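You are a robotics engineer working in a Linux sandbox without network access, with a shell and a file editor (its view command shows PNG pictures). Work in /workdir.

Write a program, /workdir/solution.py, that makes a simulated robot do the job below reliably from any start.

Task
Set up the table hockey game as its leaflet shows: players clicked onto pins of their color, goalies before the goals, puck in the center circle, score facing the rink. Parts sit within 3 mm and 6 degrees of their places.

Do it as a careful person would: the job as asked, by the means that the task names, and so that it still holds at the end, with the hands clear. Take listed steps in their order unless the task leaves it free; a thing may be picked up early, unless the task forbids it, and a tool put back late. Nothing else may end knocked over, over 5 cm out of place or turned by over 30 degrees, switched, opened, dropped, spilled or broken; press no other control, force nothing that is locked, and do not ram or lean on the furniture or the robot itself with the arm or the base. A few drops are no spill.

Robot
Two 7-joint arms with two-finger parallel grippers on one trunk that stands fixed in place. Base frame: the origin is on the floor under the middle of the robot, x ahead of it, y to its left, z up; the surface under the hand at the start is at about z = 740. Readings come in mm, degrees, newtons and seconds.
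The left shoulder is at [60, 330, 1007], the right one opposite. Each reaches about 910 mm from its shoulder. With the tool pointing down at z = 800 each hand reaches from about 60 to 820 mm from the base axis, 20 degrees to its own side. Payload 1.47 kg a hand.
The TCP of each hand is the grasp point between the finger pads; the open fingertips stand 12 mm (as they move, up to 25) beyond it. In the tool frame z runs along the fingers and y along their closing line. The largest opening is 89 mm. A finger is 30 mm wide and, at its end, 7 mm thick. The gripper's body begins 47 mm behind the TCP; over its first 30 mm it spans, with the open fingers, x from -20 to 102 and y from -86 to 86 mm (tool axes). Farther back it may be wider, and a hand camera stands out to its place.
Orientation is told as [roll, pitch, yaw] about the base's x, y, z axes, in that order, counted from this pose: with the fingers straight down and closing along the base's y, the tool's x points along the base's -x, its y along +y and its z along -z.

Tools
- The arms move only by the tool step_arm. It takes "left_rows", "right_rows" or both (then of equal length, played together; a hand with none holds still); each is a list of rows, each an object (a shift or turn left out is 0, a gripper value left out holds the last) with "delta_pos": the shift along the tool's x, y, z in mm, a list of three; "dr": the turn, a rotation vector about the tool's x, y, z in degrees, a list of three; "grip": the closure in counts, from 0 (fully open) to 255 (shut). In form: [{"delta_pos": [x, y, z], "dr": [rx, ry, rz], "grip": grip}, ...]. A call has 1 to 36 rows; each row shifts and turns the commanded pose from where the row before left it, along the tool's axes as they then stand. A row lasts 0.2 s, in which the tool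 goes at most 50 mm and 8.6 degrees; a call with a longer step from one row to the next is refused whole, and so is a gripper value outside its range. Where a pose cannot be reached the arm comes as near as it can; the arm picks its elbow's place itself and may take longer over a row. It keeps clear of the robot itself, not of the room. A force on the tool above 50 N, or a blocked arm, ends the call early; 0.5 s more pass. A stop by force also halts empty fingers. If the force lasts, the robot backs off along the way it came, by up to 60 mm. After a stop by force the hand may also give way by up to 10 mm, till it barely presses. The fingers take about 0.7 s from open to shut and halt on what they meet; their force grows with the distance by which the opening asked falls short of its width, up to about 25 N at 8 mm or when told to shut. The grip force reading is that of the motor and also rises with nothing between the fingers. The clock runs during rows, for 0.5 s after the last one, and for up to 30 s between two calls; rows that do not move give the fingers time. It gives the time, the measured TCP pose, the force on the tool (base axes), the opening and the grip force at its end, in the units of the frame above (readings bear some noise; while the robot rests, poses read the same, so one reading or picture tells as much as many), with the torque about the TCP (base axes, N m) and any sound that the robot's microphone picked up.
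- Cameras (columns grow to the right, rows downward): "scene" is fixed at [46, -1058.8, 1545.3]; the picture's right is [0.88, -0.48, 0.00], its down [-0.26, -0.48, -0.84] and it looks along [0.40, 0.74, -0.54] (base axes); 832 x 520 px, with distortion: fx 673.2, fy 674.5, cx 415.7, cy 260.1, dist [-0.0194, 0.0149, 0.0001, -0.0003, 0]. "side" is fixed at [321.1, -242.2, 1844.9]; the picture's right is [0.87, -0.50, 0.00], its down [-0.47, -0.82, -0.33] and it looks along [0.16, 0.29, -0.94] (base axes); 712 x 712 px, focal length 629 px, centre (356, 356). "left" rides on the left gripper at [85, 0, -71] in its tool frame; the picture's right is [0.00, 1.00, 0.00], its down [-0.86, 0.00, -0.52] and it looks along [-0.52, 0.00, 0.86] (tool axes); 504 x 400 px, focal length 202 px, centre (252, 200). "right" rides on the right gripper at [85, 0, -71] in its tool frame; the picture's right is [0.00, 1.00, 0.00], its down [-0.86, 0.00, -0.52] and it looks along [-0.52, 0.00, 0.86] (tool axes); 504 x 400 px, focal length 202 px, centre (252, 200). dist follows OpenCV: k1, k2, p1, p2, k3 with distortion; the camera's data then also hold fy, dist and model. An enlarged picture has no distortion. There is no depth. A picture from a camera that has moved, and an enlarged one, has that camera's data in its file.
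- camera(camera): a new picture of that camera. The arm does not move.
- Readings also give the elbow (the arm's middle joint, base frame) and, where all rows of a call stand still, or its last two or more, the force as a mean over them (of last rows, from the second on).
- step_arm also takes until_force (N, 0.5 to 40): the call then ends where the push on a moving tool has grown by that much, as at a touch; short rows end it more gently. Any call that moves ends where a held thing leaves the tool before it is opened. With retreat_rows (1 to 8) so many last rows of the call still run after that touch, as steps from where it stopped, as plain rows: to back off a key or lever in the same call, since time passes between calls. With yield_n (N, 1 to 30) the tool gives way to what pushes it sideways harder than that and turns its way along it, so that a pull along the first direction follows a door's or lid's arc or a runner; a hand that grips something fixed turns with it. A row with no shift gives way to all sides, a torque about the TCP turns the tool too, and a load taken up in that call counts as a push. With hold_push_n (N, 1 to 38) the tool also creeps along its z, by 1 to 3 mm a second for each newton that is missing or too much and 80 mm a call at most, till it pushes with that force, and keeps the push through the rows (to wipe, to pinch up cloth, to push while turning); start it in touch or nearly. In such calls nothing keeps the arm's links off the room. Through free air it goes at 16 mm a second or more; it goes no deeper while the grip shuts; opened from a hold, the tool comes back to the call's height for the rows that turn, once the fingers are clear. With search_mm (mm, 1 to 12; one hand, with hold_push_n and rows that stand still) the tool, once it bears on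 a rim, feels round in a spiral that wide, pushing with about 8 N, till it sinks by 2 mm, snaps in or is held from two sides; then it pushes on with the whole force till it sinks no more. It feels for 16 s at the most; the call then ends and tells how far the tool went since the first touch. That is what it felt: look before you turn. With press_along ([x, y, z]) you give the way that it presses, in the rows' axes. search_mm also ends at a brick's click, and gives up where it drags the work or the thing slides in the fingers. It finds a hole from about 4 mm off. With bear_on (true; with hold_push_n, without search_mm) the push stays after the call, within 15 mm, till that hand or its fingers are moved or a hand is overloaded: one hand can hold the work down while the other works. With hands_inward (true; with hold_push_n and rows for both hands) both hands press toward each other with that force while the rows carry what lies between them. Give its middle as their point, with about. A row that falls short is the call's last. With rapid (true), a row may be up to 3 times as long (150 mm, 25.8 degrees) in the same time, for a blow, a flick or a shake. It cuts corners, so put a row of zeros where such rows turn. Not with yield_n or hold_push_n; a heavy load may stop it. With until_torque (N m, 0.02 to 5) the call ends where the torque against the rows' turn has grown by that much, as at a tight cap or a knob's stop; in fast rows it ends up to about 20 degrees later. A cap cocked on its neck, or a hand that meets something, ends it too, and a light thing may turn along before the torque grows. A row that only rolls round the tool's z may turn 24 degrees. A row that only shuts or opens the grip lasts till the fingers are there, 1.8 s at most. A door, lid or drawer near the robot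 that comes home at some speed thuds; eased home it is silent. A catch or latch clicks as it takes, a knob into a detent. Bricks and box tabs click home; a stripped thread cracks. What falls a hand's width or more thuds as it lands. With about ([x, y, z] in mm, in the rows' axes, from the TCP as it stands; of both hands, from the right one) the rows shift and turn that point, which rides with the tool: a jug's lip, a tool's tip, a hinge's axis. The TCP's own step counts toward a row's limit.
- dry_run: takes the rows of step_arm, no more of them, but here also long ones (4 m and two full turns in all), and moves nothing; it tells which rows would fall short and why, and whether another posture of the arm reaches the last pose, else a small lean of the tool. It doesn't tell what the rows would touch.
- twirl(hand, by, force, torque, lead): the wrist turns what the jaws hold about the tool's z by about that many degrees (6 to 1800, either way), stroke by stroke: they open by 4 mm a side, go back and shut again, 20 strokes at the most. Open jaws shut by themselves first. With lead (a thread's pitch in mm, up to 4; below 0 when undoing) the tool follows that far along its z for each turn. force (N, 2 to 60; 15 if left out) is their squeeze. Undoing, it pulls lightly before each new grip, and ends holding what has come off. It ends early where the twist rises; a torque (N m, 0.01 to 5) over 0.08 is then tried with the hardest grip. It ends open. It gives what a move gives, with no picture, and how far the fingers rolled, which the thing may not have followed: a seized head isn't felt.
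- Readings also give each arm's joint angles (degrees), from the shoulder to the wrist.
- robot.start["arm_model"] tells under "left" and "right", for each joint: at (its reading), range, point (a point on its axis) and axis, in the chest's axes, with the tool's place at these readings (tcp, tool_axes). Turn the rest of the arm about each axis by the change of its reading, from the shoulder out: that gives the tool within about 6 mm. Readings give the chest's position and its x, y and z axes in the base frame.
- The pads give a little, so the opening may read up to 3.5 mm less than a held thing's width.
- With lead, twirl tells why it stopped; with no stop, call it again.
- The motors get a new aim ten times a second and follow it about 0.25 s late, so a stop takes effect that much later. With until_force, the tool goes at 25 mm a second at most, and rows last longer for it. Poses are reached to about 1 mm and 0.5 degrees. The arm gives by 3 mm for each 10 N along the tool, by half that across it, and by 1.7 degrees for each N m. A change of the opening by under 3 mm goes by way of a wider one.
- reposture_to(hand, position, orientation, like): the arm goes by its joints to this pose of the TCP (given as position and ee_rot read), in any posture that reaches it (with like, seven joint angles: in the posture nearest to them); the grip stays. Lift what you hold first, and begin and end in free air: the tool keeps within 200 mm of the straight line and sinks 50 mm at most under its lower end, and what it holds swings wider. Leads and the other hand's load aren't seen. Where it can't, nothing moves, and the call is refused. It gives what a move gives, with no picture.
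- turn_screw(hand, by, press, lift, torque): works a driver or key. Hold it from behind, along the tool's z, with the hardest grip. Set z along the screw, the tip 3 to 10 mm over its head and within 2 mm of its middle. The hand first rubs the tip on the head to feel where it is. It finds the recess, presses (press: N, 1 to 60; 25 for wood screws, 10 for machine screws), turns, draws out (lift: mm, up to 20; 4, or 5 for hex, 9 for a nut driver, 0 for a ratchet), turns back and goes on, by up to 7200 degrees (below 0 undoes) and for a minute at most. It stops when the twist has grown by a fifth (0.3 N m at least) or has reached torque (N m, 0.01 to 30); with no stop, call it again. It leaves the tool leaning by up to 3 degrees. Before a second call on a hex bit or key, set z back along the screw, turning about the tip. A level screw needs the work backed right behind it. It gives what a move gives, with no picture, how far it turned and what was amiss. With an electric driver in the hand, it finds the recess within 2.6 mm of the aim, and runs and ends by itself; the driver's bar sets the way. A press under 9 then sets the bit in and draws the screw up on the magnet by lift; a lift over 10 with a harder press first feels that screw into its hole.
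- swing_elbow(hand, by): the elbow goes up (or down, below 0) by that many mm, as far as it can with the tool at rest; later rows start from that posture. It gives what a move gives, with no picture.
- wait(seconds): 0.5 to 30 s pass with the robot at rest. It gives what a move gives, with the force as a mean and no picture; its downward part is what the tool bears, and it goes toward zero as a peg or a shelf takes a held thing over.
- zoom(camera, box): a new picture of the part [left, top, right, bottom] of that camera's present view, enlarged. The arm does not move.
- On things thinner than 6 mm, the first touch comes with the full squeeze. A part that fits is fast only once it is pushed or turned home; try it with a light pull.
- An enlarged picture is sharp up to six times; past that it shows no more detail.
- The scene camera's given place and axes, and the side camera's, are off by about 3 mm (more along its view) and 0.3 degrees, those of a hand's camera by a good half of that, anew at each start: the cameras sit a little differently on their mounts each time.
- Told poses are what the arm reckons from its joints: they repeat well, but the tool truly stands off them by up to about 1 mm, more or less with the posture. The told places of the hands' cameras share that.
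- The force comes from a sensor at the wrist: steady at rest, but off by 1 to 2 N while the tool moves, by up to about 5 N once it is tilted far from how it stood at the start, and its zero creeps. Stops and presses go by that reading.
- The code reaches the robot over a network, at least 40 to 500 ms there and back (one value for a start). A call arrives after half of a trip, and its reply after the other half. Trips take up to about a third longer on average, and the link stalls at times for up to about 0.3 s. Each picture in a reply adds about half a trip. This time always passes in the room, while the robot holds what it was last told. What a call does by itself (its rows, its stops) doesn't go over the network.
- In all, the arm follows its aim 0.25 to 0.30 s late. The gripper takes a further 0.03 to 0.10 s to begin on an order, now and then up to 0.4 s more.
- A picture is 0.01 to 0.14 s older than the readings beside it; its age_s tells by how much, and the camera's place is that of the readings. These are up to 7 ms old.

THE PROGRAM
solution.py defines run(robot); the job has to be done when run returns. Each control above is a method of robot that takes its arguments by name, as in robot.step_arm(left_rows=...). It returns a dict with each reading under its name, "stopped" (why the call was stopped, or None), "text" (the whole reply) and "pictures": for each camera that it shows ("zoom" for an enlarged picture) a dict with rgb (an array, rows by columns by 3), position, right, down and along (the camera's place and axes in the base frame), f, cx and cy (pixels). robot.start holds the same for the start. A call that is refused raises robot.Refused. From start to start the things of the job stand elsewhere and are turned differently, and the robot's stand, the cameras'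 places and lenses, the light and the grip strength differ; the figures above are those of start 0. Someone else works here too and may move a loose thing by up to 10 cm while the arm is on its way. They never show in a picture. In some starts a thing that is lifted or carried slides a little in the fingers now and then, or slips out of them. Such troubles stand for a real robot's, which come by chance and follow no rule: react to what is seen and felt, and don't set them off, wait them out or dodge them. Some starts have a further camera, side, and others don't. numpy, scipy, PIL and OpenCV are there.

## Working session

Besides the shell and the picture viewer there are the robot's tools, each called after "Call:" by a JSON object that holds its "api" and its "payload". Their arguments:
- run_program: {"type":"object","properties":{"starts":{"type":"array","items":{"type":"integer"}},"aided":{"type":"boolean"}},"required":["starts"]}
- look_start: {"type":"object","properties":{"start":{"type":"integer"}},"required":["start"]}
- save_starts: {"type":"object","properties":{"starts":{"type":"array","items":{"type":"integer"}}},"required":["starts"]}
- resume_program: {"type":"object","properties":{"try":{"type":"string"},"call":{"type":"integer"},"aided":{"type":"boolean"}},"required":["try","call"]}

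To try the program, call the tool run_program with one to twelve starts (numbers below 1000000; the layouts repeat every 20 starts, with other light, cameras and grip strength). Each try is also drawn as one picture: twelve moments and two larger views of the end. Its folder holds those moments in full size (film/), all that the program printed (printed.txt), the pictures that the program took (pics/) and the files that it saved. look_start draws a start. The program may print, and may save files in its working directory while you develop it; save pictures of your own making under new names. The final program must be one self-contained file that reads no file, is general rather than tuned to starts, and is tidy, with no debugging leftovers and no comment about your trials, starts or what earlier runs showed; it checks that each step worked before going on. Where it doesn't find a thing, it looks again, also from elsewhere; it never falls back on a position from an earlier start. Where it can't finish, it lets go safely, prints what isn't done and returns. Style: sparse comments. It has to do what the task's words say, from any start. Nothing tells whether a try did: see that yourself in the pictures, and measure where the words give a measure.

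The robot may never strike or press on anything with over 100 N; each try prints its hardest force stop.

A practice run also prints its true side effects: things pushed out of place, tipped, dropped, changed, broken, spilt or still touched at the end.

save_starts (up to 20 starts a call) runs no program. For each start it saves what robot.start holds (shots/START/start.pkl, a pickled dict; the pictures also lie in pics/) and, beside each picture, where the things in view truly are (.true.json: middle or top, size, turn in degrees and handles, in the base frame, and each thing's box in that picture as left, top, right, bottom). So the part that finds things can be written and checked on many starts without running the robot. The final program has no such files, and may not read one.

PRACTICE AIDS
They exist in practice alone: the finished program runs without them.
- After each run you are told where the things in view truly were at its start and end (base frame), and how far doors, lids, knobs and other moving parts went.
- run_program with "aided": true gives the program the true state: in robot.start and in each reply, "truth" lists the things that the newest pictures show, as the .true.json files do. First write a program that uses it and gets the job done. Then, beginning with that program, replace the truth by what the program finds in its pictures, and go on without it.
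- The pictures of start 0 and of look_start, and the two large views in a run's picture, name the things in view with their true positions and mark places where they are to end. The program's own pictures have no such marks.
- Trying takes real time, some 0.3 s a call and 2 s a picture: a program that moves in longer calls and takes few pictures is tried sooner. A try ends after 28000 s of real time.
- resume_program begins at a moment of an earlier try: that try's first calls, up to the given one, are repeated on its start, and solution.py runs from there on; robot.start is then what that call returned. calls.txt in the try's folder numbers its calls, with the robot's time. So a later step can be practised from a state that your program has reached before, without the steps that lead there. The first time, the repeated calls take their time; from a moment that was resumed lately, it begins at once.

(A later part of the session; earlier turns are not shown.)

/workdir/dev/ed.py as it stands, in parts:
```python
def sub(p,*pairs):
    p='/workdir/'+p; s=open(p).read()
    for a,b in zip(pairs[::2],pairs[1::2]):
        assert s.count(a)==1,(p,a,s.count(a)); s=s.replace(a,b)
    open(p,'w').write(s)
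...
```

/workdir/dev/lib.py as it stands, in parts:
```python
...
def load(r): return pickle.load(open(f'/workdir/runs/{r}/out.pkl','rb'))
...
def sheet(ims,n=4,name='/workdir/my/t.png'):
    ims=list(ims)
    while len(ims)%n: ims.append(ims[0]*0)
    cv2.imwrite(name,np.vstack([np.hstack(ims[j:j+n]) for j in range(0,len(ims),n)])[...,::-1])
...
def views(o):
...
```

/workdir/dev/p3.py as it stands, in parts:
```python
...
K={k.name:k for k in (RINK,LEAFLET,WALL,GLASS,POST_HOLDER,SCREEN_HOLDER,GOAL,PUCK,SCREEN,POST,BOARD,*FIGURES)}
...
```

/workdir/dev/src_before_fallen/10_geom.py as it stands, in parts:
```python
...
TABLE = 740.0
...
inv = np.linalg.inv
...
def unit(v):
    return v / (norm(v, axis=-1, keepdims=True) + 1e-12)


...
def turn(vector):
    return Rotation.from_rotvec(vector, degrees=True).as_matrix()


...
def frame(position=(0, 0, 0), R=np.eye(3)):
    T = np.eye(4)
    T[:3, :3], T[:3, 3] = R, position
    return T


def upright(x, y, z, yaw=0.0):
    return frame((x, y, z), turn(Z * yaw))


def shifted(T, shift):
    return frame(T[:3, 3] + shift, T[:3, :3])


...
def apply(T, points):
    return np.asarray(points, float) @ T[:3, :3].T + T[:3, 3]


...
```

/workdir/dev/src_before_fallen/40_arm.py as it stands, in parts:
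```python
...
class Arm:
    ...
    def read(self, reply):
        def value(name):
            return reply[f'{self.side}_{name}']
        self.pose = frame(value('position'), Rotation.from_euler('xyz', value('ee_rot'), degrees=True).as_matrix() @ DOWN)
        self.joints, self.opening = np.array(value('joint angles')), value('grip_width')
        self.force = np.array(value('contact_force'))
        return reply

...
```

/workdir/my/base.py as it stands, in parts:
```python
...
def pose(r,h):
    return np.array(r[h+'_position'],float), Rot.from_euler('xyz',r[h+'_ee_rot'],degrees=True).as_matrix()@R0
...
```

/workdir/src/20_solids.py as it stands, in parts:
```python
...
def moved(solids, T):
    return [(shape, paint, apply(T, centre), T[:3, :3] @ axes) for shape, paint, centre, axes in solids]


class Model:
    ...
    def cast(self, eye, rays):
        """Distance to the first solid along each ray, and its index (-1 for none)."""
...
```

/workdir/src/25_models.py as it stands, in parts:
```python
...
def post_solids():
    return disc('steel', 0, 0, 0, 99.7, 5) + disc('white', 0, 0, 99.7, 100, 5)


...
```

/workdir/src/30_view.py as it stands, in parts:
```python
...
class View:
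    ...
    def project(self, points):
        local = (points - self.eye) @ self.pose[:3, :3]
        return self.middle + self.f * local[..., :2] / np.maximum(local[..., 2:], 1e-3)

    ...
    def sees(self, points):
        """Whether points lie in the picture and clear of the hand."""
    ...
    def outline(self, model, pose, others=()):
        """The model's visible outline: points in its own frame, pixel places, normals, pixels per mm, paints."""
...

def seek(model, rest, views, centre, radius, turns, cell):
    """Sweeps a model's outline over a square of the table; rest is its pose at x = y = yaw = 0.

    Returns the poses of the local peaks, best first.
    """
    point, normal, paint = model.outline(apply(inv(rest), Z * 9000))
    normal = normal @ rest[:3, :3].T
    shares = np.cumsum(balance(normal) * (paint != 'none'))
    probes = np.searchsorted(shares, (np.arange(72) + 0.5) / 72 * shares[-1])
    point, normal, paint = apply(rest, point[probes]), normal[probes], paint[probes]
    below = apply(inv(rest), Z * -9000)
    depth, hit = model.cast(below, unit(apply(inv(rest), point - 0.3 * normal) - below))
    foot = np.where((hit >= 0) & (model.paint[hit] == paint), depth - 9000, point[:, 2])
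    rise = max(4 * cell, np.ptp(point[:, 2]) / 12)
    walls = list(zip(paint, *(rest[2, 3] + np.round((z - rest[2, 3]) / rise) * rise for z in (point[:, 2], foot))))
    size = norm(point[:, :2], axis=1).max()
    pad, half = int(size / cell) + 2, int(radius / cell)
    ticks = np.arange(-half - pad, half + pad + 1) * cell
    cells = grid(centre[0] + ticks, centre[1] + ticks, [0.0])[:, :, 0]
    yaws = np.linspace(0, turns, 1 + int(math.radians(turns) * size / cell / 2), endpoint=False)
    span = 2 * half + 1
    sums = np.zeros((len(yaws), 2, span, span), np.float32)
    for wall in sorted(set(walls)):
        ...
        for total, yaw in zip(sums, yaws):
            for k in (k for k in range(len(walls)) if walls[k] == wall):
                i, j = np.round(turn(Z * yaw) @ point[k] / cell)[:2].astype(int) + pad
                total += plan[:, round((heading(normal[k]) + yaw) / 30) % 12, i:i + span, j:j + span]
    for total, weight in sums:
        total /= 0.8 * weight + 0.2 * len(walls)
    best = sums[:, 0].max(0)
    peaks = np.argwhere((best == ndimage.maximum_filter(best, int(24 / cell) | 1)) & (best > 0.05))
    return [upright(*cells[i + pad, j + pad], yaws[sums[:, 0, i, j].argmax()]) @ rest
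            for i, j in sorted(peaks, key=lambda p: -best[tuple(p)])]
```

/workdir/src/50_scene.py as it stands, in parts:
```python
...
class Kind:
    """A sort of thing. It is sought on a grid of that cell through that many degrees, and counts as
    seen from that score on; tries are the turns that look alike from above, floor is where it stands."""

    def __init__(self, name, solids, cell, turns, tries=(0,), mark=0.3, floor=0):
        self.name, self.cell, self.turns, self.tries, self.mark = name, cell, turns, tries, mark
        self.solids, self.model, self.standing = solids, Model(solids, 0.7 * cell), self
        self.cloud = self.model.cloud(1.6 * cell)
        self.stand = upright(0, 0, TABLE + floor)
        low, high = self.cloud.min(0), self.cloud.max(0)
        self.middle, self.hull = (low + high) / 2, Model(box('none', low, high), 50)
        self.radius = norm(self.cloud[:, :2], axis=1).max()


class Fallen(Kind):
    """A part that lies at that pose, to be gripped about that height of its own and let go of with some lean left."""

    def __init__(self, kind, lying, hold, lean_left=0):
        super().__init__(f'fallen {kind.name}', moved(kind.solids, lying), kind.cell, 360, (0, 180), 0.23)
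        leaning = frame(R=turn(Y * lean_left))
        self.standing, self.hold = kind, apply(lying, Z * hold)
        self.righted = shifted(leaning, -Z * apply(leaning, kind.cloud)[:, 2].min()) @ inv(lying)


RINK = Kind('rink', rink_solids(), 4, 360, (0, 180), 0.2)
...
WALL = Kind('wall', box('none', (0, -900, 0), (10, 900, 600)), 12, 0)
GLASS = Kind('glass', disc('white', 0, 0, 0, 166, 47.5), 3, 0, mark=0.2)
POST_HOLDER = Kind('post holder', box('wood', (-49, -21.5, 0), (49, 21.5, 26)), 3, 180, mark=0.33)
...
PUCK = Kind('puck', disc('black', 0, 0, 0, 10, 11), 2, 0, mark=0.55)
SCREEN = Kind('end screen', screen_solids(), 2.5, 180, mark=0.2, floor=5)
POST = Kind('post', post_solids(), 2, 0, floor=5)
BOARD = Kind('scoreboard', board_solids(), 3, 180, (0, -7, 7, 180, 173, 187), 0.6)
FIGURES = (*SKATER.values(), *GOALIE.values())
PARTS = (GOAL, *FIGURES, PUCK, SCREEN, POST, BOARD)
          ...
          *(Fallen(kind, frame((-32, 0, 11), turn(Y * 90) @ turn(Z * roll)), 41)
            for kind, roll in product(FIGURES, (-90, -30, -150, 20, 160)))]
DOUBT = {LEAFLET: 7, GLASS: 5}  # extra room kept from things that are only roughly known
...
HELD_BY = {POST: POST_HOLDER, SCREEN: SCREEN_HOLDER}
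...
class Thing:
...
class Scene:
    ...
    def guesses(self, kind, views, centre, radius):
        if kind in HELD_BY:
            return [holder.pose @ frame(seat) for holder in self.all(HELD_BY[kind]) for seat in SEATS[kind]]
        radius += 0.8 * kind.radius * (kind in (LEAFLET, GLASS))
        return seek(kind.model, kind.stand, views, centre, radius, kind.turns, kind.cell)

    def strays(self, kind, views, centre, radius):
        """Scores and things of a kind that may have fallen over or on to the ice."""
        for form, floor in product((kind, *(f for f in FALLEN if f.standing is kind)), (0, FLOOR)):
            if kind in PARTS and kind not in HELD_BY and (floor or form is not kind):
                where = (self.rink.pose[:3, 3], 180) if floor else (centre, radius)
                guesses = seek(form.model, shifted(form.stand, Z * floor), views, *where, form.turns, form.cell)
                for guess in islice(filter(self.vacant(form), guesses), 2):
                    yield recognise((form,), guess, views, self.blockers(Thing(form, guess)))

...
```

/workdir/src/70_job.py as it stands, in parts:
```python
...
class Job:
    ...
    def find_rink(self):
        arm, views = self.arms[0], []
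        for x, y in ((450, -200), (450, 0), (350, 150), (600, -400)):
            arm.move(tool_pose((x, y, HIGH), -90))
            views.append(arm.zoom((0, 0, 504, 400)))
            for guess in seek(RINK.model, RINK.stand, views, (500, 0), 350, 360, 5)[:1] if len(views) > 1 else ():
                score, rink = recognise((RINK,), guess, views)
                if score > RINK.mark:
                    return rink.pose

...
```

```bash
cd /workdir; cat dev/lib.py dev/hook.py dev/build.py dev/g3.py dev/h1.py dev/p3.py; cat dev/la.txt dev/lb.txt; cat dev/sum.py dev/s4.py
```

```text
import glob,pickle,json,sys,time,os
for _f in sorted(glob.glob('/workdir/src/[0-9]*.py')):
    exec(compile(open(_f).read(),_f,'exec'),globals())
np.set_printoptions(precision=2,suppress=True,linewidth=200)
def load(r): return pickle.load(open(f'/workdir/runs/{r}/out.pkl','rb'))
COL={'orange':(255,255,0),'purple':(0,255,0),'wood':(0,255,255),'black':(255,0,255),'white':(255,0,0),'red':(0,255,255),'blue':(255,255,0),'green':(255,0,0),'steel':(0,255,0),'yellow':(255,0,0)}
def draw(v,items,k=1,rot=True,gain=1.0):
    im=cv2.resize(np.clip(v.rgb*gain,0,255).astype('u1'),None,fx=k,fy=k,interpolation=cv2.INTER_CUBIC)
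    for m,T in items:
        p,uv,n,s,pa=v.outline(m,T)
        for q,c in zip(uv,pa):
            x,y=np.round((q+.5)*k-.5).astype(int); im[y:y+1+(k>1),x:x+1+(k>1)]=COL.get(c,(255,255,255))
    return im[::-1,::-1] if rot else im
def sheet(ims,n=4,name='/workdir/my/t.png'):
    ims=list(ims)
    while len(ims)%n: ims.append(ims[0]*0)
    cv2.imwrite(name,np.vstack([np.hstack(ims[j:j+n]) for j in range(0,len(ims),n)])[...,::-1])
def show(T): return f'{T[:3,3].round(2)} yaw {heading(T[:3,0]):.2f} lean {lean(T):.2f}'
def refine(build,P,free,groups,reaches=(2,1.2,.8,.6),pp=(3,3,3,3,3,5),cams=(),sig=1.5,verbose=True):
    """build(P)->solids; groups: list of [pose,views]; free: names in P"""
    P={k:np.array(v,float) for k,v in P.items()}
    idx=[(k,j) for k in free for j in range(P[k].size)]
    n=len(idx); x=np.zeros(n+6*len(groups)+6*len(cams)); m0=[c.mount.copy() for c in cams]
    prior=np.r_[np.full(n,sig),np.tile(np.array(pp)+1e-3,len(groups)),np.tile([2,2,3,.25,.25,.25],len(cams))]
    def par(x):
        Q={k:v.copy() for k,v in P.items()}
        for (k,j),d in zip(idx,x): Q[k].flat[j]+=d
        return Q
    def setc(x):
        for i,c in enumerate(cams): c.mount=m0[i]+x[n+6*len(groups)+6*i:][:6]
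        for g in groups:
            for v in g[1]: v.align()
    for reach in reaches:
        setc(x); M=Model(build(par(x)),P.get('step',1.0)); seen=[]
        for gi,(T,views) in enumerate(groups):
            T=nudged(T,x[n+6*gi:][:6])
            for v in views:
                e=v.edges(M,T,reach)
                if not e: continue
                u=np.einsum('kij,nkj->nki',M.to_unit,e[0][:,None]-M.centre)
                r=np.where(M.shape==BALL,norm(u,axis=2),np.where(M.shape==ROD,np.maximum(norm(u[...,:2],axis=2),abs(u[...,2])),abs(u).max(2)))
                o=abs(r-1).argmin(1)
                seen.append((gi,v,o,u[np.arange(len(o)),o],e))
        def misses(x):
            setc(x); S=build(par(x)); c=np.array([s[2] for s in S]); A=np.array([s[3] for s in S])
            return np.concatenate([((v.project(apply(nudged(groups[gi][0],x[n+6*gi:][:6]),c[o]+np.einsum('nij,nj->ni',A[o],u)))-e[1])*e[2]).sum(1) for gi,v,o,u,e in seen])
        w=np.concatenate([s[4][3] for s in seen])
        x=solve(misses,w*3,x,prior,.6*reach); r=misses(x)
        if verbose: print('reach',reach,'n',len(r),'rms',np.sqrt(np.average(np.minimum(r*r,1),weights=w)).round(3),'w',w.mean().round(2))
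    for gi,g in enumerate(groups): g[0]=nudged(g[0],x[n+6*gi:][:6])
    Q=par(x)
    if verbose:
        for k in free: print(k,Q[k].round(2).tolist())
        for g in groups: print(show(g[0]))
        for c in cams: print('mount',c.mount)
    return Q
def V_(d,cam=None):
    if cam is None:
        cam=Camera(); cam.mount=d['mount']; cam.tint=d['tint']
    v=View(d,cam,None,None); T=d.get('tool'); v.tool=T if isinstance(T,np.ndarray) else v.told@inv(LENS); v.hand=Model(hand_solids(d.get('w',88.7)),50)
    return v
def truth(s):
    T={}
    for f in glob.glob(f'/workdir/shots/{s%20}/pics/*.true.json'):
        for t in json.load(open(f))['things']: T[(t['name'],tuple(t['centre']))]=t
    return list(T.values())
def views(o):
    cams={}
    for s in SIDES:
        cams[s]=Camera(); cams[s].__dict__.update(o.get(s,{}))
    out=[]
    for d in o['views']:
        d=dict(d,rgb=cv2.imdecode(d['png'],1)); v=V_(d,cams[d['side']]); v.by=d['by']; v.side=d['side']; v.n=len(out); out.append(v)
    return out
import pickle,time,traceback,sys
np.set_printoptions(precision=1,suppress=True,linewidth=200)
def show(T): return f'{T[:3,3].round(1)} yaw {heading(T[:3,0]):.1f} lean {lean(T):.1f}'
LOG={'views':[],'fits':[],'truth':[],'scenes':[]}
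TR=open('trace.txt','w'); NCALL=[0]; NOW=[0]; JOB=[None]
def tr(*a): print(f'{NCALL[0]:4d} {NOW[0]:6.1f}',*a,file=TR,flush=True)
def caller(k=2): return sys._getframe(k).f_code.co_name
class Spy:
    def __init__(s,r): s.r=r; s.start=r.start; s.Refused=r.Refused
    def __getattr__(s,n):
        f=getattr(s.r,n)
        def g(**k):
            r=f(**k); NCALL[0]+=1; NOW[0]=r.get('t',NOW[0])
            odd=[l for l in r['text'].split('\n') if not re.match(r'(t:|left_|right_|chest|(left|right) joints allow|stops so far)',l) and l.strip()]
            if n!='zoom' and (odd or n!='step_arm'):
                a=JOB[0].arms[0].side
                tr('   ',n,{x:y for x,y in k.items() if 'rows' not in x and x not in('like','position','orientation','press_along')},r.get(a+'_position'),r.get(a+'_contact_force'),r.get(a+'_grip_width'),' / '.join(odd).replace('the force on the tool changed by as much as was asked; the commanded pose now lies on the row\'s line, as far along as the tool','FORCE')[:260])
            A=JOB[0] and JOB[0].arms[0]
            if A and A.load and n=='step_arm' and abs(r[A.side+'_grip_width']-A.opening)>1.5 and not any('grip' in w for w in k[A.side+'_rows']): tr('  OPENING',A.opening,r[A.side+'_grip_width'],r[A.side+'_position'])
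            if r.get('truth'): LOG['truth'].append((NCALL[0],len(LOG['views']),r['truth']))
            return r
        return g
_zoom=Arm.zoom
def zoom(self,corners):
    v=_zoom(self,corners); v.n=len(LOG['views'])
    LOG['views'].append(dict(png=cv2.imencode('.png',v.rgb.astype('u1'))[1],position=v.told[:3,3],right=v.told[:3,0],down=v.told[:3,1],along=v.told[:3,2],f=v.f,cx=v.middle[0]+.5,cy=v.middle[1]+.5,tool=v.tool,side=self.side,w=self.opening,call=NCALL[0],by=[f.name for f in traceback.extract_stack()[-5:-1]]))
    LOG[self.side]=self.camera.__dict__
    return v
Arm.zoom=zoom
def name_of(model): return next((k.name for k in (RINK,*PARTS,*FALLEN) if k.model is model),'?')
_fit=fit
def fit(model,pose,views,prior,reaches=(3,1.5,.8),others=(),pivot=None):
    r=_fit(model,pose,views,prior,reaches,others,pivot); c=caller()
    if c!='recognise':
        P=frame(pose[:3,3]) if pivot is None else pivot; d=offset(inv(P)@r[0]@inv(pose)@P,np.eye(4))
        tr('  fit',c,name_of(model),'v',views[0].n,d,f'{r[1]:.2f}'); LOG['fits'].append((c,name_of(model),views[0].n,pose,r[0],r[1]))
    return r
_rec=recognise
def recognise(kinds,guess,views,others=(),turns=None):
    r=_rec(kinds,guess,views,others,turns); c=caller()
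    if c!='find':
        tr('  rec',c,r[1] and r[1].kind.name,'v',views[0].n,r[1] and offset(r[1].pose,guess)[[0,1,5]],f'{r[0]:.2f}')
        if r[1]: LOG['fits'].append((c,r[1].kind.name,views[0].n,guess,r[1].pose,r[0]))
    return r
_nm=next_move
def next_move(*a):
    t0=time.process_time(); m=_nm(*a)
    if m.arm:
        G=m.grip.entry; tr('MOVE',m.thing.kind.name,m.arm.side,f'cost {m.cost:.1f} from',show(m.thing.pose),'to',show(m.target),'depth',m.place.depth,'grip',G[:3,3],f'spin {heading(G[:3,1])-90:.0f} tilt {180-lean(G):.0f} w {m.grip.width:.1f}',m.openings,f'{time.process_time()-t0:.0f}s')
    else: tr('NO MOVE')
    return m
def spy(cls,n,after):
    f=getattr(cls,n)
    def g(self,*a,**k):
        t0=time.process_time(); r=f(self,*a,**k); after(self,r,time.process_time()-t0,*a); return r
    setattr(cls,n,g)
def _found(s,r,dt,*a):
    LOG['scenes'].append((NCALL[0],[(t.kind.name,t.pose) for t in s.things])); LOG['rink']=s.rink.pose
    tr('FOUND',len(s.things),'lacking',[k.name for k in s.lacking(*STOCK)],f'{dt:.0f}s')
spy(Scene,'find',_found)
spy(Arm,'grip',lambda s,r,dt,o:o==0 and tr('  width',s.opening,'J',s.joints.round().astype(int),f'drift {s.drift():.0f}'))
spy(Job,'seat',lambda s,r,dt,arm,place,tool:tr('  seat',r,offset(arm.pose,tool)[:3],arm.opening))
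spy(Job,'slot_in',lambda s,r,dt,arm,place,tool:tr('  seat',r,offset(arm.pose,tool)[:3],arm.opening))
spy(Job,'level',lambda s,r,dt,arm,*a:tr('  level',r,inv(arm.held)[:3,3]))
_fr=Job.follow_rink
def follow_rink(s,v):
    o=s.scene.rink.pose; _fr(s,v)
    if s.scene.rink.pose is not o: tr('SETBACK RINK MOVED',offset(s.scene.rink.pose,o))
Job.follow_rink=follow_rink
_sb=Setback.__init__
def _init(s,why,*a): _sb(s,why,*a); tr('SETBACK',why,a)
Setback.__init__=_init
_ji=Job.__init__
def _jinit(s,r): JOB[0]=s; _ji(s,r)
Job.__init__=_jinit
_run=run
def run(robot):
    try: _run(Spy(robot))
    except SystemExit as e: print('EXIT',e)
    finally:
        pickle.dump(LOG,open('out.pkl','wb')); tr('END',f'cpu {time.process_time():.0f}s')
import glob,sys
src=''.join(open(f).read() for f in sorted(glob.glob('/workdir/src/[0-9]*.py')))
for f in sys.argv[1:]: src+='\n\n'+open(f).read()
open('/workdir/solution.py','w').write(src.rstrip()+'\n')
compile(src,'s','exec'); print(src.count('\n'),'lines')
"""righting moves offline"""
__name__='x'; exec(open('/workdir/dev/p3.py').read())
for r in sys.argv[1:]:
    L=pickle.load(open(f'/workdir/dev/scenes/{r}_fallen.pkl','rb'))
    S=Scene(L[0][1]); S.things+=[Thing(FALLEN[k] if isinstance(k,int) else K[k],p) for k,p in L[1:]]
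    S.ground+=[t.middle() for t in S.things if t.kind not in (*DOUBT,WALL)]
    arms=[Arm(Rb,s) for s in SIDES]
    for t in S.all(*FALLEN):
        t0=time.time(); m=righting_move(S,arms,t)
        print(r,t.kind.name,FALLEN.index(t.kind),show(t.pose),f'{time.time()-t0:.0f}s',m.arm and (m.arm.side,round(m.cost,1),m.thing.kind.name,'to',show(m.target),'tool tilt',round(180-lean(t.pose@m.grip.entry)),round(180-lean(m.target@m.grip.pose)),'w',round(m.grip.width,1),m.openings),flush=True)
__name__='x'; exec(open('/workdir/dev/p3.py').read())
o=load('027_start73'); V=views(o); c=np.array([545,-447,745.]); ims=[]
for v,d in zip(V,o['views']):
    if d['call']>522 and v.sees(c[None])[0] and len(ims)<12:
        im=np.ascontiguousarray(np.clip(v.rgb*1.2,0,255).astype('u1')); u=v.project(c).astype(int); im=np.pad(im,((130,130),(130,130),(0,0)))[u[1]:u[1]+260,u[0]:u[0]+260].copy(); cv2.putText(im,str(v.n),(4,16),0,.5,(0,255,0),2); ims.append(im)
sheet(ims,6)
"""offline planner over logged scenes: p3.py noise run..."""
exec(open('/workdir/dev/lib.py').read())
K={k.name:k for k in (RINK,LEAFLET,WALL,GLASS,POST_HOLDER,SCREEN_HOLDER,GOAL,PUCK,SCREEN,POST,BOARD,*FIGURES)}
class Rb:
    start=pickle.load(open('/workdir/shots/0/start.pkl','rb'))
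def scene_of(r,seed=0):
    f=f'/workdir/dev/scenes/{r}.pkl'
    if not os.path.exists(f): os.makedirs('/workdir/dev/scenes',exist_ok=True); pickle.dump(load(r)['scenes'][0][1],open(f,'wb'))
    L=[(K[k],p) for k,p in pickle.load(open(f,'rb'))]; g=np.random.default_rng(seed)
    S=Scene(L[0][1]); S.things+=[Thing(k,nudged(p,g.normal(size=6)*(.8,.8,0,0,0,1.5)*(seed>0))) for k,p in L[1:]]
    S.ground+=[t.middle() for t in S.things if t.kind not in (*DOUBT,WALL)]
    return S
def plan(r,seed,stop=False):
    S=scene_of(r,seed); arms=[Arm(Rb,s) for s in SIDES]; t0=time.time(); out=[]; n=0
    for step in leaflet_steps(S.rink.pose):
        for _ in range(10+3*len(step)):
            places=[p for p in step if all(t.place is not p for t in S.things)]; things=[t for t in S.all(*{p.kind for p in places}) if not t.place]
            if not things: break
            m=next_move(S,arms,things,places); n+=1
            if not m.arm:
                out.append('FAIL '+str([(t.kind.name,t.pose[:2,3].round().tolist(),round(heading(t.pose[:2,0]))) for t in things]))
                if stop: return S,arms,things,places
                break
            if arms[0] is not m.arm: arms.reverse()
            if m.cost>4.5 or not m.place.final or m.thing.place: out.append(f"{m.thing.kind.name.split()[-1][:6]}{m.arm.side[0]}{m.cost:.0f}{'*'*(not m.place.final)}{'H'*(not m.grip.firm)}{'R'*bool(m.thing.place)}")
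            m.thing.pose=m.target; m.thing.place=m.place if m.place.final else None
    print(int(r.split('start')[1])%20,seed,S.rink.pose[:2,3].round(),len(S.things),n,f'{time.time()-t0:.0f}s',' '.join(out),flush=True)
if __name__=='__main__':
    for r in sys.argv[2:]:
        for seed in map(int,sys.argv[1].split(',')): plan(r,seed)
020_start0 024_start41 020_start2 020_start3 020_start4 022_start25 020_start6 022_start27 022_start48 024_start49
020_start10 022_start31 022_start32 024_start53 022_start54 024_start55 022_start56 022_start37 022_start38 022_start39
import re,sys
for r in sys.argv[1:]:
    print('==',r); line=''
    for l in open(f'/workdir/runs/{r}/trace.txt'):
        n=l[:4].strip(); t=l[12:].strip(); f=lambda s:re.sub(r'\s+',' ',re.sub(r'\[ +','[',s))
        if t.startswith('MOVE'):
            m=re.match(r'MOVE (.*) (left|right) cost (\S+).*depth (\S+).*spin (\S+) tilt (\S+)',t); print(line); line=f"{n} {m[1].replace('purple ','p').replace('orange ','o')[:6]} {m[2][0]} c{m[3]} t{m[6]}{'*'*(m[4]=="0")}"
        elif t.startswith('rec confirm'): line+=' see'+f(t[t.index('['):]) if '[' in t else ' seeNone'
        elif t.startswith('width'): line+=' w'+t.split()[1]+' d'+t.split()[-1]
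        elif t.startswith('fit measure_load'): line+=' H'+f(t[t.index('['):])
        elif t.startswith('fit measure_rink'): v=t[t.index('[')+1:].split(); line+=f' R({v[0]},{v[1]})'
        elif t.startswith('fit verify'): v=t[t.index('[')+1:].replace(']',' ').split(); line+=f' V({v[0]},{v[1]},{v[5]}) {v[6]}'
        elif 'search_mm' in t: m=re.search(r'touch: (\[.*?\])',t); line+=' SEARCH'+(m[1] if m else '')
        elif "'until_force': 18" in t: line+=' PRESS'
        elif t.startswith('seat'): line+=' ok' if 'True' in t else ' NOSEAT'+f(t[10:])
        elif t.startswith(("OPENING","SETBACK",'NO MOVE','FOUND','END')): line+=' '+t[:60]
        elif t.startswith(('step_arm','reposture')) and 'FORCE' not in t and int(n)>5: line+=' !'+(t[t.rindex(']')+6:][:90] if t[0]=='s' else 'repose')
    print(line)
import sys,re
for r in sys.argv[1:]:
    out=[]; on=False
    for l in open(f'/workdir/runs/{r}/trace.txt'):
        t=l[12:].strip()
        if t.startswith('MOVE'):
            on=t.startswith(('MOVE end screen','MOVE post'))
            if on: m=re.match(r'MOVE (.*) (left|right) cost (\S+).*tilt (\S+)',t); out.append(f' | {m[1][:4]} {m[2][0]} t{m[4]}:'); n=0
        elif on and re.search(r"'until_force': (2.5|9)\}",t): n+=1
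        elif on and t.startswith('seat'): out.append(f' {n}'+('' if 'True' in t else 'X')+(re.sub(r'\s+',' ',t[t.index('['):t.index(']')+1]) if n>1 and 'True' in t else '')); n=0
    print(r,''.join(out))
```

```bash
cd /workdir; grep -n "SETBACK\|MOVE\|FOUND\|OPENING" runs/027_start73/trace.txt | tail -30 | cut -c1-230; cat dev/g2.py dev/g4.py; cat dev/tr.sh
```

```text
111: 235  482.3 SETBACK FORCED DROP purple skater 35
113: 239  488.2 SETBACK the purple skater slipped out (array([351.6, 188.5, 865. ]),)
119: 249  505.2 FOUND 27 lacking [] 1s
120: 249  505.2 MOVE purple skater left cost 0.0 from [352.9 191.5 740. ] yaw -42.2 lean 0.0 to [ 396.1 -204.6  755.9] yaw -90.0 lean 0.0 depth 8 grip [ 0.  -1.  49.8] spin 90 tilt 0 w 26.8 (43, 37) 0s
123: 256  525.9 SETBACK FORCED DROP purple skater 45
125: 260  532.1 SETBACK the purple skater slipped out (array([353.1, 190.7, 875.6]),)
131: 270  546.6 FOUND 27 lacking [] 1s
132: 270  546.6 MOVE purple skater left cost 0.0 from [360.1  95.9 740.2] yaw -109.3 lean 0.0 to [528.1 -78.5 755.9] yaw -90.0 lean 0.0 depth 8 grip [ 0.  -1.  49.8] spin -90 tilt 0 w 26.8 (43, 37) 0s
143: 285  577.6 MOVE purple skater left cost 0.0 from [434.3 152.3 740.1] yaw -37.6 lean 0.0 to [411.6 -78.3 755.9] yaw -90.0 lean 0.0 depth 8 grip [ 0.  -1.  49.8] spin -90 tilt 0 w 26.8 (43, 37) 0s
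152: 298  599.2 MOVE purple skater right cost 0.2 from [287.2 -30.6 740.2] yaw 41.7 lean 0.0 to [ 543.8 -204.3  755.9] yaw -90.0 lean 0.0 depth 8 grip [ 0.  -1.  49.8] spin -90 tilt 0 w 26.8 (43, 37) 0s
162: 314  638.7 MOVE purple skater right cost 0.0 from [353.6 191.8 740. ] yaw -55.0 lean 0.0 to [ 470.2 -127.2  755.9] yaw -90.0 lean 0.0 depth 8 grip [ 0.  -1.  49.8] spin 90 tilt 0 w 26.8 (43, 37) 0s
173: 329  670.1 MOVE purple goalie right cost 0.6 from [ 295.6 -112.2  740.1] yaw -6.3 lean 0.0 to [470.  -44.1 755.9] yaw -90.0 lean 0.0 depth 8 grip [ 0.  -1.  55.8] spin 90 tilt 0 w 27.1 (43, 34) 0s
183: 346  717.1 MOVE purple skater left cost 1.2 from [695.1 152.8 740. ] yaw 29.7 lean 0.0 to [ 396.1 -204.1  755.9] yaw -90.0 lean 0.0 depth 8 grip [ 0.   0.5 49.7] spin 90 tilt 10 w 26.8 (43, 37) 0s
193: 362  757.3 MOVE orange skater right cost 0.2 from [ 307.1 -287.6  740. ] yaw 97.3 lean 0.0 to [ 395.8 -136.2  755.9] yaw -90.0 lean 0.0 depth 8 grip [ 0.  -1.  49.8] spin 90 tilt 0 w 26.8 (43, 37) 0s
202: 378  796.2 MOVE orange skater right cost 0.0 from [ 261.2 -528.9  740. ] yaw -60.5 lean 0.0 to [ 411.3 -262.   755.9] yaw -90.0 lean 0.0 depth 8 grip [ 0.  -1.  49.8] spin -90 tilt 0 w 26.8 (43, 37) 0s
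211: 391  821.0 MOVE orange skater right cost 0.0 from [ 339.5 -521.8  740.1] yaw 90.6 lean 0.0 to [ 544.1 -136.1  755.9] yaw -90.0 lean 0.0 depth 8 grip [ 0.  -1.  49.8] spin -90 tilt 0 w 26.8 (43, 37) 0s
220: 404  850.9 MOVE orange skater right cost 0.0 from [ 397.9 -436.5  740. ] yaw -176.7 lean 0.0 to [ 528.7 -262.2  755.9] yaw -90.0 lean 0.0 depth 8 grip [ 0.  -1.  49.8] spin -90 tilt 0 w 26.8 (43, 37) 0s
229: 417  875.0 MOVE orange goalie right cost 1.3 from [ 523.6 -482.9  740.2] yaw -78.1 lean 0.0 to [ 470.7 -296.4  755.9] yaw -90.0 lean 0.0 depth 8 grip [ 0.  -1.  55.8] spin -90 tilt 0 w 27.1 (43, 34) 0s
238: 430  896.6 MOVE orange skater right cost 2.6 from [ 678.6 -506.4  740. ] yaw -2.2 lean 0.0 to [ 469.8 -213.3  755.9] yaw -90.0 lean 0.0 depth 8 grip [-0.3 -1.1 49.8] spin -75 tilt 0 w 26.2 (36, 36) 0s
247: 443  921.4 MOVE puck left cost 2.0 from [326.  256.5 739.9] yaw 0.0 lean 0.0 to [ 469.7 -170.3  755.9] yaw -90.1 lean 0.0 depth 0 grip [ 0.  0. 27.] spin -180 tilt 0 w 22.0 (38, 32) 0s
257: 458  955.7 MOVE puck left cost 0.0 from [ 469.8 -171.8  755.6] yaw -90.1 lean 0.0 to [ 468.8 -170.4  755.9] yaw -90.1 lean 0.0 depth 0 grip [ 0.  0. 27.] spin 0 tilt 0 w 22.0 (38, 32) 0s
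267: 473  990.1 MOVE end screen left cost 0.0 from [602.8 155.4 744.8] yaw 91.7 lean 0.0 to [469.   30.6 765.9] yaw 179.9 lean 0.0 depth 14 grip [ 0.   0.  67.7] spin 0 tilt 0 w 6.0 (22, 16) 0s
278: 491 1033.6 MOVE end screen right cost 0.9 from [552.9 154.2 744.8] yaw 91.7 lean 0.0 to [ 469.6 -371.5  765.9] yaw -180.0 lean 0.0 depth 14 grip [ 0.   0.  67.7] spin 0 tilt 0 w 6.0 (22, 16) 0s
292: 515 1085.8 MOVE post right cost 0.0 from [ 608.9 -492.9  745. ] yaw 100.5 lean 0.0 to [ 586.1 -211.   759.9] yaw -90.1 lean 0.0 depth 20 grip [ 0.   0.  91.9] spin -180 tilt 0 w 9.9 (26, 20) 0s
296: 522 1101.9   OPENING 9.7 0.0 [598.9, -378.4, 912.8]
298: 523 1102.8 SETBACK the post slipped out (array([ 599.6, -379.5,  912.1]),)
307: 533 1119.3 FOUND 26 lacking ['post'] 0s
329: 590 1189.8 FOUND 26 lacking ['post'] 0s
351: 647 1263.6 FOUND 26 lacking ['post'] 0s
352: 647 1263.6 MOVE post right cost 0.0 from [ 619.4 -547.5  744.7] yaw 100.5 lean 0.0 to [ 586.3 -131.   759.9] yaw -90.1 lean 0.0 depth 20 grip [ 0.   0.  91.9] spin 0 tilt 0 w 9.9 (26, 20) 0s
"""fallen parts in the final surveys of the drop tests"""
__name__='x'; exec(open('/workdir/dev/p3.py').read())
ims=[]
for r in sys.argv[1:]:
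    o=load(r); V=[v for v in views(o)[-36:]]; S=scene_of(r); t0=time.process_time()
    _st=S.strays
    def st(kind,*a):
        f=sorted(_st(kind,*a),key=lambda f:-f[0]); print('  ',kind.name,[(f'{s:.2f}',FALLEN.index(t.kind) if t.kind in FALLEN else 'up',t.pose[:3,3].round().astype(int).tolist()) for s,t in f[:7] if t]); return f
    S.strays=st; old=list(S.things)
    S.refresh(V,S.rink.pose[:3,3],560); print(r,'lacking',[k.name for k in S.lacking(*STOCK)],f'{time.process_time()-t0:.0f}s')
    pickle.dump([(FALLEN.index(t.kind) if t.kind in FALLEN else t.kind.name,t.pose) for t in S.things],open(f'/workdir/dev/scenes/{r}_fallen.pkl','wb'))
    for t in S.things:
        if t not in old:
            print('    new',t.kind.name,show(t.pose)); v=t.best_views(V)[0]; im=draw(v,[(t.kind.model,t.pose)],2,rot=False,gain=1.2); c=(v.project(t.middle())*2).astype(int)
            im=np.pad(im,((150,150),(150,150),(0,0)))[c[1]:c[1]+300,c[0]:c[0]+300]; ims.append(im)
sheet(ims,5,f'/workdir/my/t{sys.argv[1][-2:]}.png')
__name__='x'; exec(open('/workdir/dev/p3.py').read())
for r in sys.argv[1:]:
    L=pickle.load(open(f'/workdir/dev/scenes/{r}_fallen.pkl','rb'))
    S=Scene(L[0][1]); S.things+=[Thing(FALLEN[k] if isinstance(k,int) else K[k],p) for k,p in L[1:]]
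    S.ground+=[t.middle() for t in S.things if t.kind not in (*DOUBT,WALL)]
    arms=[Arm(Rb,s) for s in SIDES]
    for t in S.all(*FALLEN[2:]):
        print(r,t.kind.name,show(t.pose),[(o.kind.name,round(o.gap(t))) for o in sorted(S.things,key=t.gap)[1:5]])
        P=Planner(S,arms,0,t); sp=sum(islice(P.spots(rest=t.kind.righted),4),[]); print(len(sp),'places')
        for g in grips(t.kind):
            print(f'w {g.width:.1f} cost {g.cost:.1f} tilt {180-lean(g.pose):.0f} pos',g.pose[:3,3].round(),'x',g.pose[:3,0].round(1),[ (round(P.access(a,t.pose@g.entry,g.span,True)[0],1), round(min(P.access(a,p.pose@g.pose,g.width,False)[0] for p in sp),1)) for a in arms],round(180-lean(sp[0].pose@g.pose)))
#!/bin/bash
# tr.sh run from to
awk -v a=$2 -v b=$3 '$1>=a && $1<=b' /workdir/runs/$1/trace.txt | sed -E "s/stopped in row [0-9]+ \((left|right) hand\): //; s/the (left|right) tool went since the//; s/; the commanded pose is now the measured one//; s/ +/ /g; s/step_arm //; s/'//g" | cut -c1-${4:-210}
```

```bash
cd /workdir; awk '$1>=505' runs/027_start73/trace.txt | cut -c1-220 | head -70; cat runs/027_start73/printed.txt | tail
```

```text
 506 1071.0     step_arm {'until_force': 2.5} [471.3, -372.5, 850.7] [0.2, -0.3, 0.5] 5.5 stopped in row 11 (right hand): FORCE got
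 509 1075.6     step_arm {'until_force': 2.5} [469.3, -373.0, 852.0] [-0.2, 0.0, 0.7] 5.5 stopped in row 10 (right hand): FORCE got
 512 1083.0     step_arm {'until_force': 2.5} [472.4, -372.2, 838.1] [-0.7, -0.1, 0.8] 5.5 stopped in row 24 (right hand): FORCE got
 512 1083.0   seat True [1.7 0.3 0.4] 5.5
 515 1085.8   fit verify end screen v 157 [-1.  -0.2 -0.1 -0.  -0.  -0.1] 0.79
 515 1085.8   fit measure_rink rink v 157 [ 0.2 -0.5 -0.1 -0.  -0.  -0.2] 0.25
 515 1085.8 MOVE post right cost 0.0 from [ 608.9 -492.9  745. ] yaw 100.5 lean 0.0 to [ 586.1 -211.   759.9] yaw -90.1 lean 0.0 depth 20 grip [ 0.   0.  91.9] spin -180 tilt 0 w 9.9 (26, 20) 0s
 517 1090.8   rec confirm post v 158 [0.4 1.4 0. ] 0.86
 520 1096.3   width 9.7 J [-160  -36  136  100   30   56 -136] drift 30
 522 1101.9     step_arm {} [598.9, -378.4, 912.8] [-0.4, 1.6, 0.6] 0.0 stopped in row 16 (right hand): the held thing left the tool; the commanded pose is now the measured one
 522 1101.9   OPENING 9.7 0.0 [598.9, -378.4, 912.8]
 523 1102.8   width 0.0 J [-132  -32  116  104   31   65  -50] drift 31
 523 1102.8 SETBACK the post slipped out (array([ 599.6, -379.5,  912.1]),)
 533 1119.3   fit <genexpr> rink v 159 [-0.4 -0.  -0.   0.   0.   0. ] 0.22
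 533 1119.3   fit <genexpr> rink v 159 [-0.3 -1.2 -0.   0.  -0.  -0. ] 0.18
 533 1119.3   rec refresh end screen v 159 [ 0.7  0.1 -0.4] 0.59
 533 1119.3   rec refresh post holder v 159 [-0.8  1.5  1.5] 0.70
 533 1119.3   rec refresh orange skater v 159 [-0.3  0.  -1.1] 0.40
 533 1119.3   rec refresh orange goalie v 159 [-1.4 -0.   0.2] 0.27
 533 1119.3   rec refresh scoreboard v 159 [-0.9  2.4 -0.1] 0.37
 533 1119.3   rec refresh goal v 159 [-1.  -0.9 -0. ] 0.46
 533 1119.3 FOUND 26 lacking ['post'] 0s
 590 1189.8   rec refresh screen holder v 165 [0.1 0.1 0.1] 0.76
 590 1189.8   rec refresh end screen v 165 [-1.1  0.9  0.1] 0.66
 590 1189.8   rec refresh end screen v 165 [ 0.8 -0.3 -0.2] 0.77
 590 1189.8   rec refresh post holder v 165 [-0.4 -1.  -0.7] 0.66
 590 1189.8   rec refresh post v 165 [-0.3  0.3  0. ] 0.75
 590 1189.8   rec refresh purple skater v 165 [-1.2  0.9 -0.8] 0.52
 590 1189.8   rec refresh purple skater v 165 [-1.2  0.7  1.3] 0.48
 590 1189.8   rec refresh purple goalie v 165 [-1.4  0.7 -0.9] 0.39
 590 1189.8   rec refresh purple skater v 165 [-0.6  0.4  1.5] 0.55
 590 1189.8   rec refresh orange skater v 165 [-1.9  0.5 -0.9] 0.45
 590 1189.8   rec refresh orange skater v 165 [-0.1  0.1 -0.6] 0.50
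 590 1189.8   rec refresh orange skater v 165 [-0.6  0.   0.5] 0.42
 590 1189.8   rec refresh orange skater v 165 [-1.   0.6  1.2] 0.48
 590 1189.8   rec refresh orange skater v 165 [-0.5  0.6 -0. ] 0.53
 590 1189.8   rec refresh orange goalie v 165 [-1.1 -0.   0.2] 0.39
 590 1189.8   rec refresh scoreboard v 165 [ 0.6 -2.4  0.1] 0.64
 590 1189.8   rec refresh puck v 165 [-2.6 -0.1  0. ] 1.00
 590 1189.8   rec refresh goal v 165 [-0.7  0.7 -0.1] 0.48
 590 1189.8   rec refresh goal v 165 [-0.5 -0.8  0.1] 0.51
 590 1189.8   rec refresh purple skater v 165 [-1.2  0.4  0.5] 0.43
 590 1189.8   rec refresh purple skater v 165 [-1.3  0.5 -0.6] 0.50
 590 1189.8 FOUND 26 lacking ['post'] 0s
 647 1263.6   rec refresh screen holder v 201 [ 0.3 -0.3  0.1] 0.82
 647 1263.6   rec refresh end screen v 201 [-1.  1. -0.] 0.80
 647 1263.6   rec refresh end screen v 201 [-0.4 -0.3 -0. ] 0.82
 647 1263.6   rec refresh post holder v 201 [ 0.1  0.  -0.1] 0.68
 647 1263.6   rec refresh post v 201 [ 0.1 -0.2  0. ] 0.70
 647 1263.6   rec refresh purple skater v 201 [-1.2  0.3 -0.6] 0.54
 647 1263.6   rec refresh purple skater v 201 [-1.3  0.2  2. ] 0.48
 647 1263.6   rec refresh purple goalie v 201 [-1.2  0.2 -0.2] 0.49
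 647 1263.6   rec refresh purple skater v 201 [-0.1  0.3  0.9] 0.60
 647 1263.6   rec refresh orange skater v 201 [-1.7  0.7 -0.7] 0.53
 647 1263.6   rec refresh orange skater v 201 [ 0.4  0.1 -0.7] 0.53
 647 1263.6   rec refresh orange skater v 201 [-0.2  0.2  0.6] 0.43
 647 1263.6   rec refresh orange skater v 201 [-0.6  0.4  0. ] 0.58
 647 1263.6   rec refresh orange skater v 201 [-0.2  0.7 -0.2] 0.53
 647 1263.6   rec refresh orange goalie v 201 [-0.7  0.1 -0.4] 0.48
 647 1263.6   rec refresh scoreboard v 201 [ 0.3  0.1 -0.1] 0.81
 647 1263.6   rec refresh puck v 201 [-2.3 -0.   0. ] 1.00
 647 1263.6   rec refresh goal v 201 [-0.6  0.4 -0.2] 0.51
 647 1263.6   rec refresh goal v 201 [-0.1 -0.9  0.1] 0.52
 647 1263.6   rec refresh purple skater v 201 [-1.1  0.2 -0.1] 0.55
 647 1263.6   rec refresh purple skater v 201 [-0.9  0.6 -1.1] 0.52
 647 1263.6 FOUND 26 lacking ['post'] 0s
 647 1263.6 MOVE post right cost 0.0 from [ 619.4 -547.5  744.7] yaw 100.5 lean 0.0 to [ 586.3 -131.   759.9] yaw -90.1 lean 0.0 depth 20 grip [ 0.   0.  91.9] spin 0 tilt 0 w 9.9 (26, 20) 0s
 649 1269.8   rec confirm post v 237 [0.3 0.  0. ] 0.85
 652 1275.3   width 9.7 J [ -2  35 -24  93  16  55  48] drift 16
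 656 1289.0     step_arm {'until_force': 3} [586.4, -143.0, 871.6] [-0.3, 0.4, 0.5] 9.7 stopped in row 16 (right hand): FORCE got
Looking again: the goal slipped out.
Looking again: the goal is not where it was.
Looking again: the purple skater slipped out.
Looking again: the purple skater slipped out.
Looking again: the purple skater slipped out.
Looking again: the purple skater slipped out.
Looking again: the post slipped out.
Not done: post, scoreboard
```

```bash
cd /workdir; export OMP_NUM_THREADS=1 OPENBLAS_NUM_THREADS=1; cp -r src dev/src_027b
python3 - <<'E'
exec(open('/workdir/dev/ed.py').read())
p='src/50_scene.py'
sub(p,'''seen from that score on; tries are the turns that look alike from above, floor is where it stands."""

    def __init__(self, name, solids, cell, turns, tries=(0,), mark=0.3, floor=0):''','''seen from that score on; tries are the turns that look alike from above."""

    def __init__(self, name, solids, cell, turns, tries=(0,), mark=0.3):''')
sub(p,"        self.stand = upright(0, 0, TABLE + floor)\n","")
sub(p,"mark=0.2, floor=5)","mark=0.2)")
sub(p,"post_solids(), 2, 0, floor=5)","post_solids(), 2, 0)")
sub(p,"seek(kind.model, kind.stand, views,","seek(kind.model, TABLE, views,")
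sub(p,"seek(form.model, shifted(form.stand, Z * floor), views,","seek(form.model, TABLE + floor, views,")
sub(p,"if kind in PARTS and kind not in HELD_BY and (floor or form is not kind):","if kind in PARTS and kind is not SCREEN and (floor or form is not kind or kind is POST):")
sub(p,"""    def __init__(self, kind, lying, hold, lean_left=0):
        super().__init__(f'fallen {kind.name}', moved(kind.solids, lying), kind.cell, 360, (0, 180), 0.23)""","""    def __init__(self, kind, lying, hold, lean_left=0, mark=0.23):
        super().__init__(f'fallen {kind.name}', moved(kind.solids, lying), kind.cell, 360, (0, 180), mark)""")
sub(p,"""            for kind, roll in product(FIGURES, (-90, -30, -150, 20, 160)))]""","""            for kind, roll in product(FIGURES, (-90, -30, -150, 20, 160))),
          Fallen(POST, frame((-50, 0, 5), turn(Y * 90)), 70, mark=0.5)]""")
sub('src/70_job.py',"seek(RINK.model, RINK.stand, views,","seek(RINK.model, TABLE, views,")
p='src/30_view.py'
sub(p,'''def seek(model, rest, views, centre, radius, turns, cell):
    """Sweeps a model's outline over a square of the table; rest is its pose at x = y = yaw = 0.

    Returns the poses of the local peaks, best first.
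    """
    point, normal, paint = model.outline(apply(inv(rest), Z * 9000))
    normal = normal @ rest[:3, :3].T
''','''def seek(model, height, views, centre, radius, turns, cell):
    """Sweeps a model's outline over a level square at a height; gives the poses of the peaks, best first."""
    point, normal, paint = model.outline(Z * 8260)
''')
sub(p,'''    point, normal, paint = apply(rest, point[probes]), normal[probes], paint[probes]
    below = apply(inv(rest), Z * -9000)
    depth, hit = model.cast(below, unit(apply(inv(rest), point - 0.3 * normal) - below))
''','''    point, normal, paint = point[probes], normal[probes], paint[probes]
    depth, hit = model.cast(Z * -9000, unit(point - 0.3 * normal + Z * 9000))
''')
sub(p,"*(rest[2, 3] + np.round((z - rest[2, 3]) / rise) * rise for z in (point[:, 2], foot))))","*(height + np.round(z / rise) * rise for z in (point[:, 2], foot))))")
sub(p,"    return [upright(*cells[i + pad, j + pad], yaws[sums[:, 0, i, j].argmax()]) @ rest\n","    return [upright(*cells[i + pad, j + pad, :2], height, yaws[sums[:, 0, i, j].argmax()])\n")
sub(p,"model.outline(Z * 8260)","model.outline(Z * 9000)")
E
grep -n "\.stand\b" src/*.py dev/*.py | cut -c1-120
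cat > dev/h2.py <<'E'
"""post strays"""
__name__='x'; exec(open('/workdir/dev/p3.py').read())
def test(r,a,b,c,rad,idx):
    o=load(r); V=views(o)[a:b]; L=o['scenes'][idx][1]
    S=Scene(L[0][1]); S.things+=[Thing(K[k],p) for k,p in L[1:] if k in K]
    t0=time.process_time()
    f=sorted(S.strays(POST,V,c,rad),key=lambda f:-f[0]); print(r,a,[(f'{s:.2f}',t.kind.name[0],t.pose[:3,3].round().astype(int).tolist()) for s,t in f[:7] if t],f'{time.process_time()-t0:.0f}s',flush=True)
if len(sys.argv)==1:
    o=load('027_start73'); print([(i,c,len(L)) for i,(c,L) in enumerate(o['scenes'])],len(o['views']))
    c=np.array([599.6,-379.5,740]); n=len(o['views'])
    test('027_start73',159,165,c,160,7); test('027_start73',165,201,o['rink'][:3,3],560,7); test('027_start73',201,237,o['rink'][:3,3],560,7); test('027_start73',n-36,n,o['rink'][:3,3],560,-1)
for r in sys.argv[1:]:
    o=load(r); V=views(o); k=[v.n for v in V if 'survey' in v.by or '<listcomp>' in v.by and 'overview' in v.by][:36]
    test(r,k[0],k[-1]+1,o['rink'][:3,3],560,0)
E
python3 dev/h2.py
```

```text
dev/d5.py:5:    F=seek(BOARD.model,BOARD.stand,V,T[:3,3],90,180,3); print('board',[(round(float(s),2),offset(P,T)[[0,1,5
dev/d5.py:7:    F=seek(BOARD.model,BOARD.stand,V,K[:3,3],520,180,3); ok=S.vacant(BOARD); print([(round(float(s),2),(P-K)
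dev/d5.py:8:    F=seek(LEAFLET.model,LEAFLET.stand,V,K[:3,3],720,360,7); print([(round(float(s),2),(P-K)[:2,3].round()) 
dev/p1.py:15:            L.append((k,upright(*t['centre'][:2],k.stand[2,3],t['yaw'])@frame(-np.array(off,float))))
dev/t1.py:5:    g=seek(RINK.model,RINK.stand,V,(500,0),350,360,5)[0]; s,t=recognise((RINK,),g,V); print(offset(g,o['rink
[(0, 83, 27), (1, 102, 27), (2, 116, 27), (3, 153, 27), (4, 175, 27), (5, 209, 27), (6, 229, 27), (7, 249, 27), (8, 270, 27), (9, 533, 26), (10, 590, 26), (11, 647, 26)] 240
027_start73 159 [('0.72', 'p', [603, -425, 740]), ('0.63', 'f', [449, -184, 756]), ('0.54', 'f', [465, -184, 756]), ('0.38', 'p', [422, -258, 756]), ('0.26', 'p', [481, -248, 756]), ('0.26', 'f', [669, -439, 740]), ('0.24', 'p', [614, -240, 740])] 1s
027_start73 165 [('0.52', 'f', [858, -695, 740]), ('0.50', 'f', [416, -101, 756]), ('0.32', 'f', [473, -231, 756]), ('0.32', 'p', [382, -229, 756]), ('0.31', 'p', [845, -207, 740]), ('0.30', 'p', [811, -354, 740]), ('0.29', 'f', [375, -669, 740])] 8s
027_start73 201 [('0.57', 'f', [415, -111, 756]), ('0.45', 'f', [871, -325, 740]), ('0.37', 'p', [556, -238, 756]), ('0.35', 'f', [380, -55, 756]), ('0.33', 'p', [231, -155, 740]), ('0.29', 'p', [430, -332, 756]), ('0.23', 'p', [866, -321, 740])] 7s
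027_start73 204 [('0.57', 'f', [415, -112, 756]), ('0.42', 'f', [857, -26, 740]), ('0.35', 'f', [380, -55, 756]), ('0.34', 'p', [228, -154, 740]), ('0.34', 'p', [625, -78, 740]), ('0.30', 'f', [866, -70, 740]), ('0.26', 'p', [564, -58, 756])] 7s
```

```bash
cd /workdir; export OMP_NUM_THREADS=1 OPENBLAS_NUM_THREADS=1; cat > dev/h3.py <<'E'
__name__='x'; exec(open('/workdir/dev/p3.py').read())
o=load('027_start73'); V=views(o); c=np.array([585,-435,760.]); ims=[]
for v,d in zip(V,o['views']):
    if v.n in range(159,240) and v.sees(c[None])[0]:
        im=np.ascontiguousarray(np.clip(v.rgb*1.2,0,255).astype('u1')); u=v.project(c).astype(int); im=np.pad(im,((110,110),(110,110),(0,0)))[u[1]:u[1]+220,u[0]:u[0]+220].copy(); cv2.putText(im,str(v.n),(4,16),0,.5,(0,255,0),2); ims.append(im)
print(len(ims))
sheet(ims[:4]+ims[4::2][:14],6)
E
python3 dev/h3.py
```

```text
15
```

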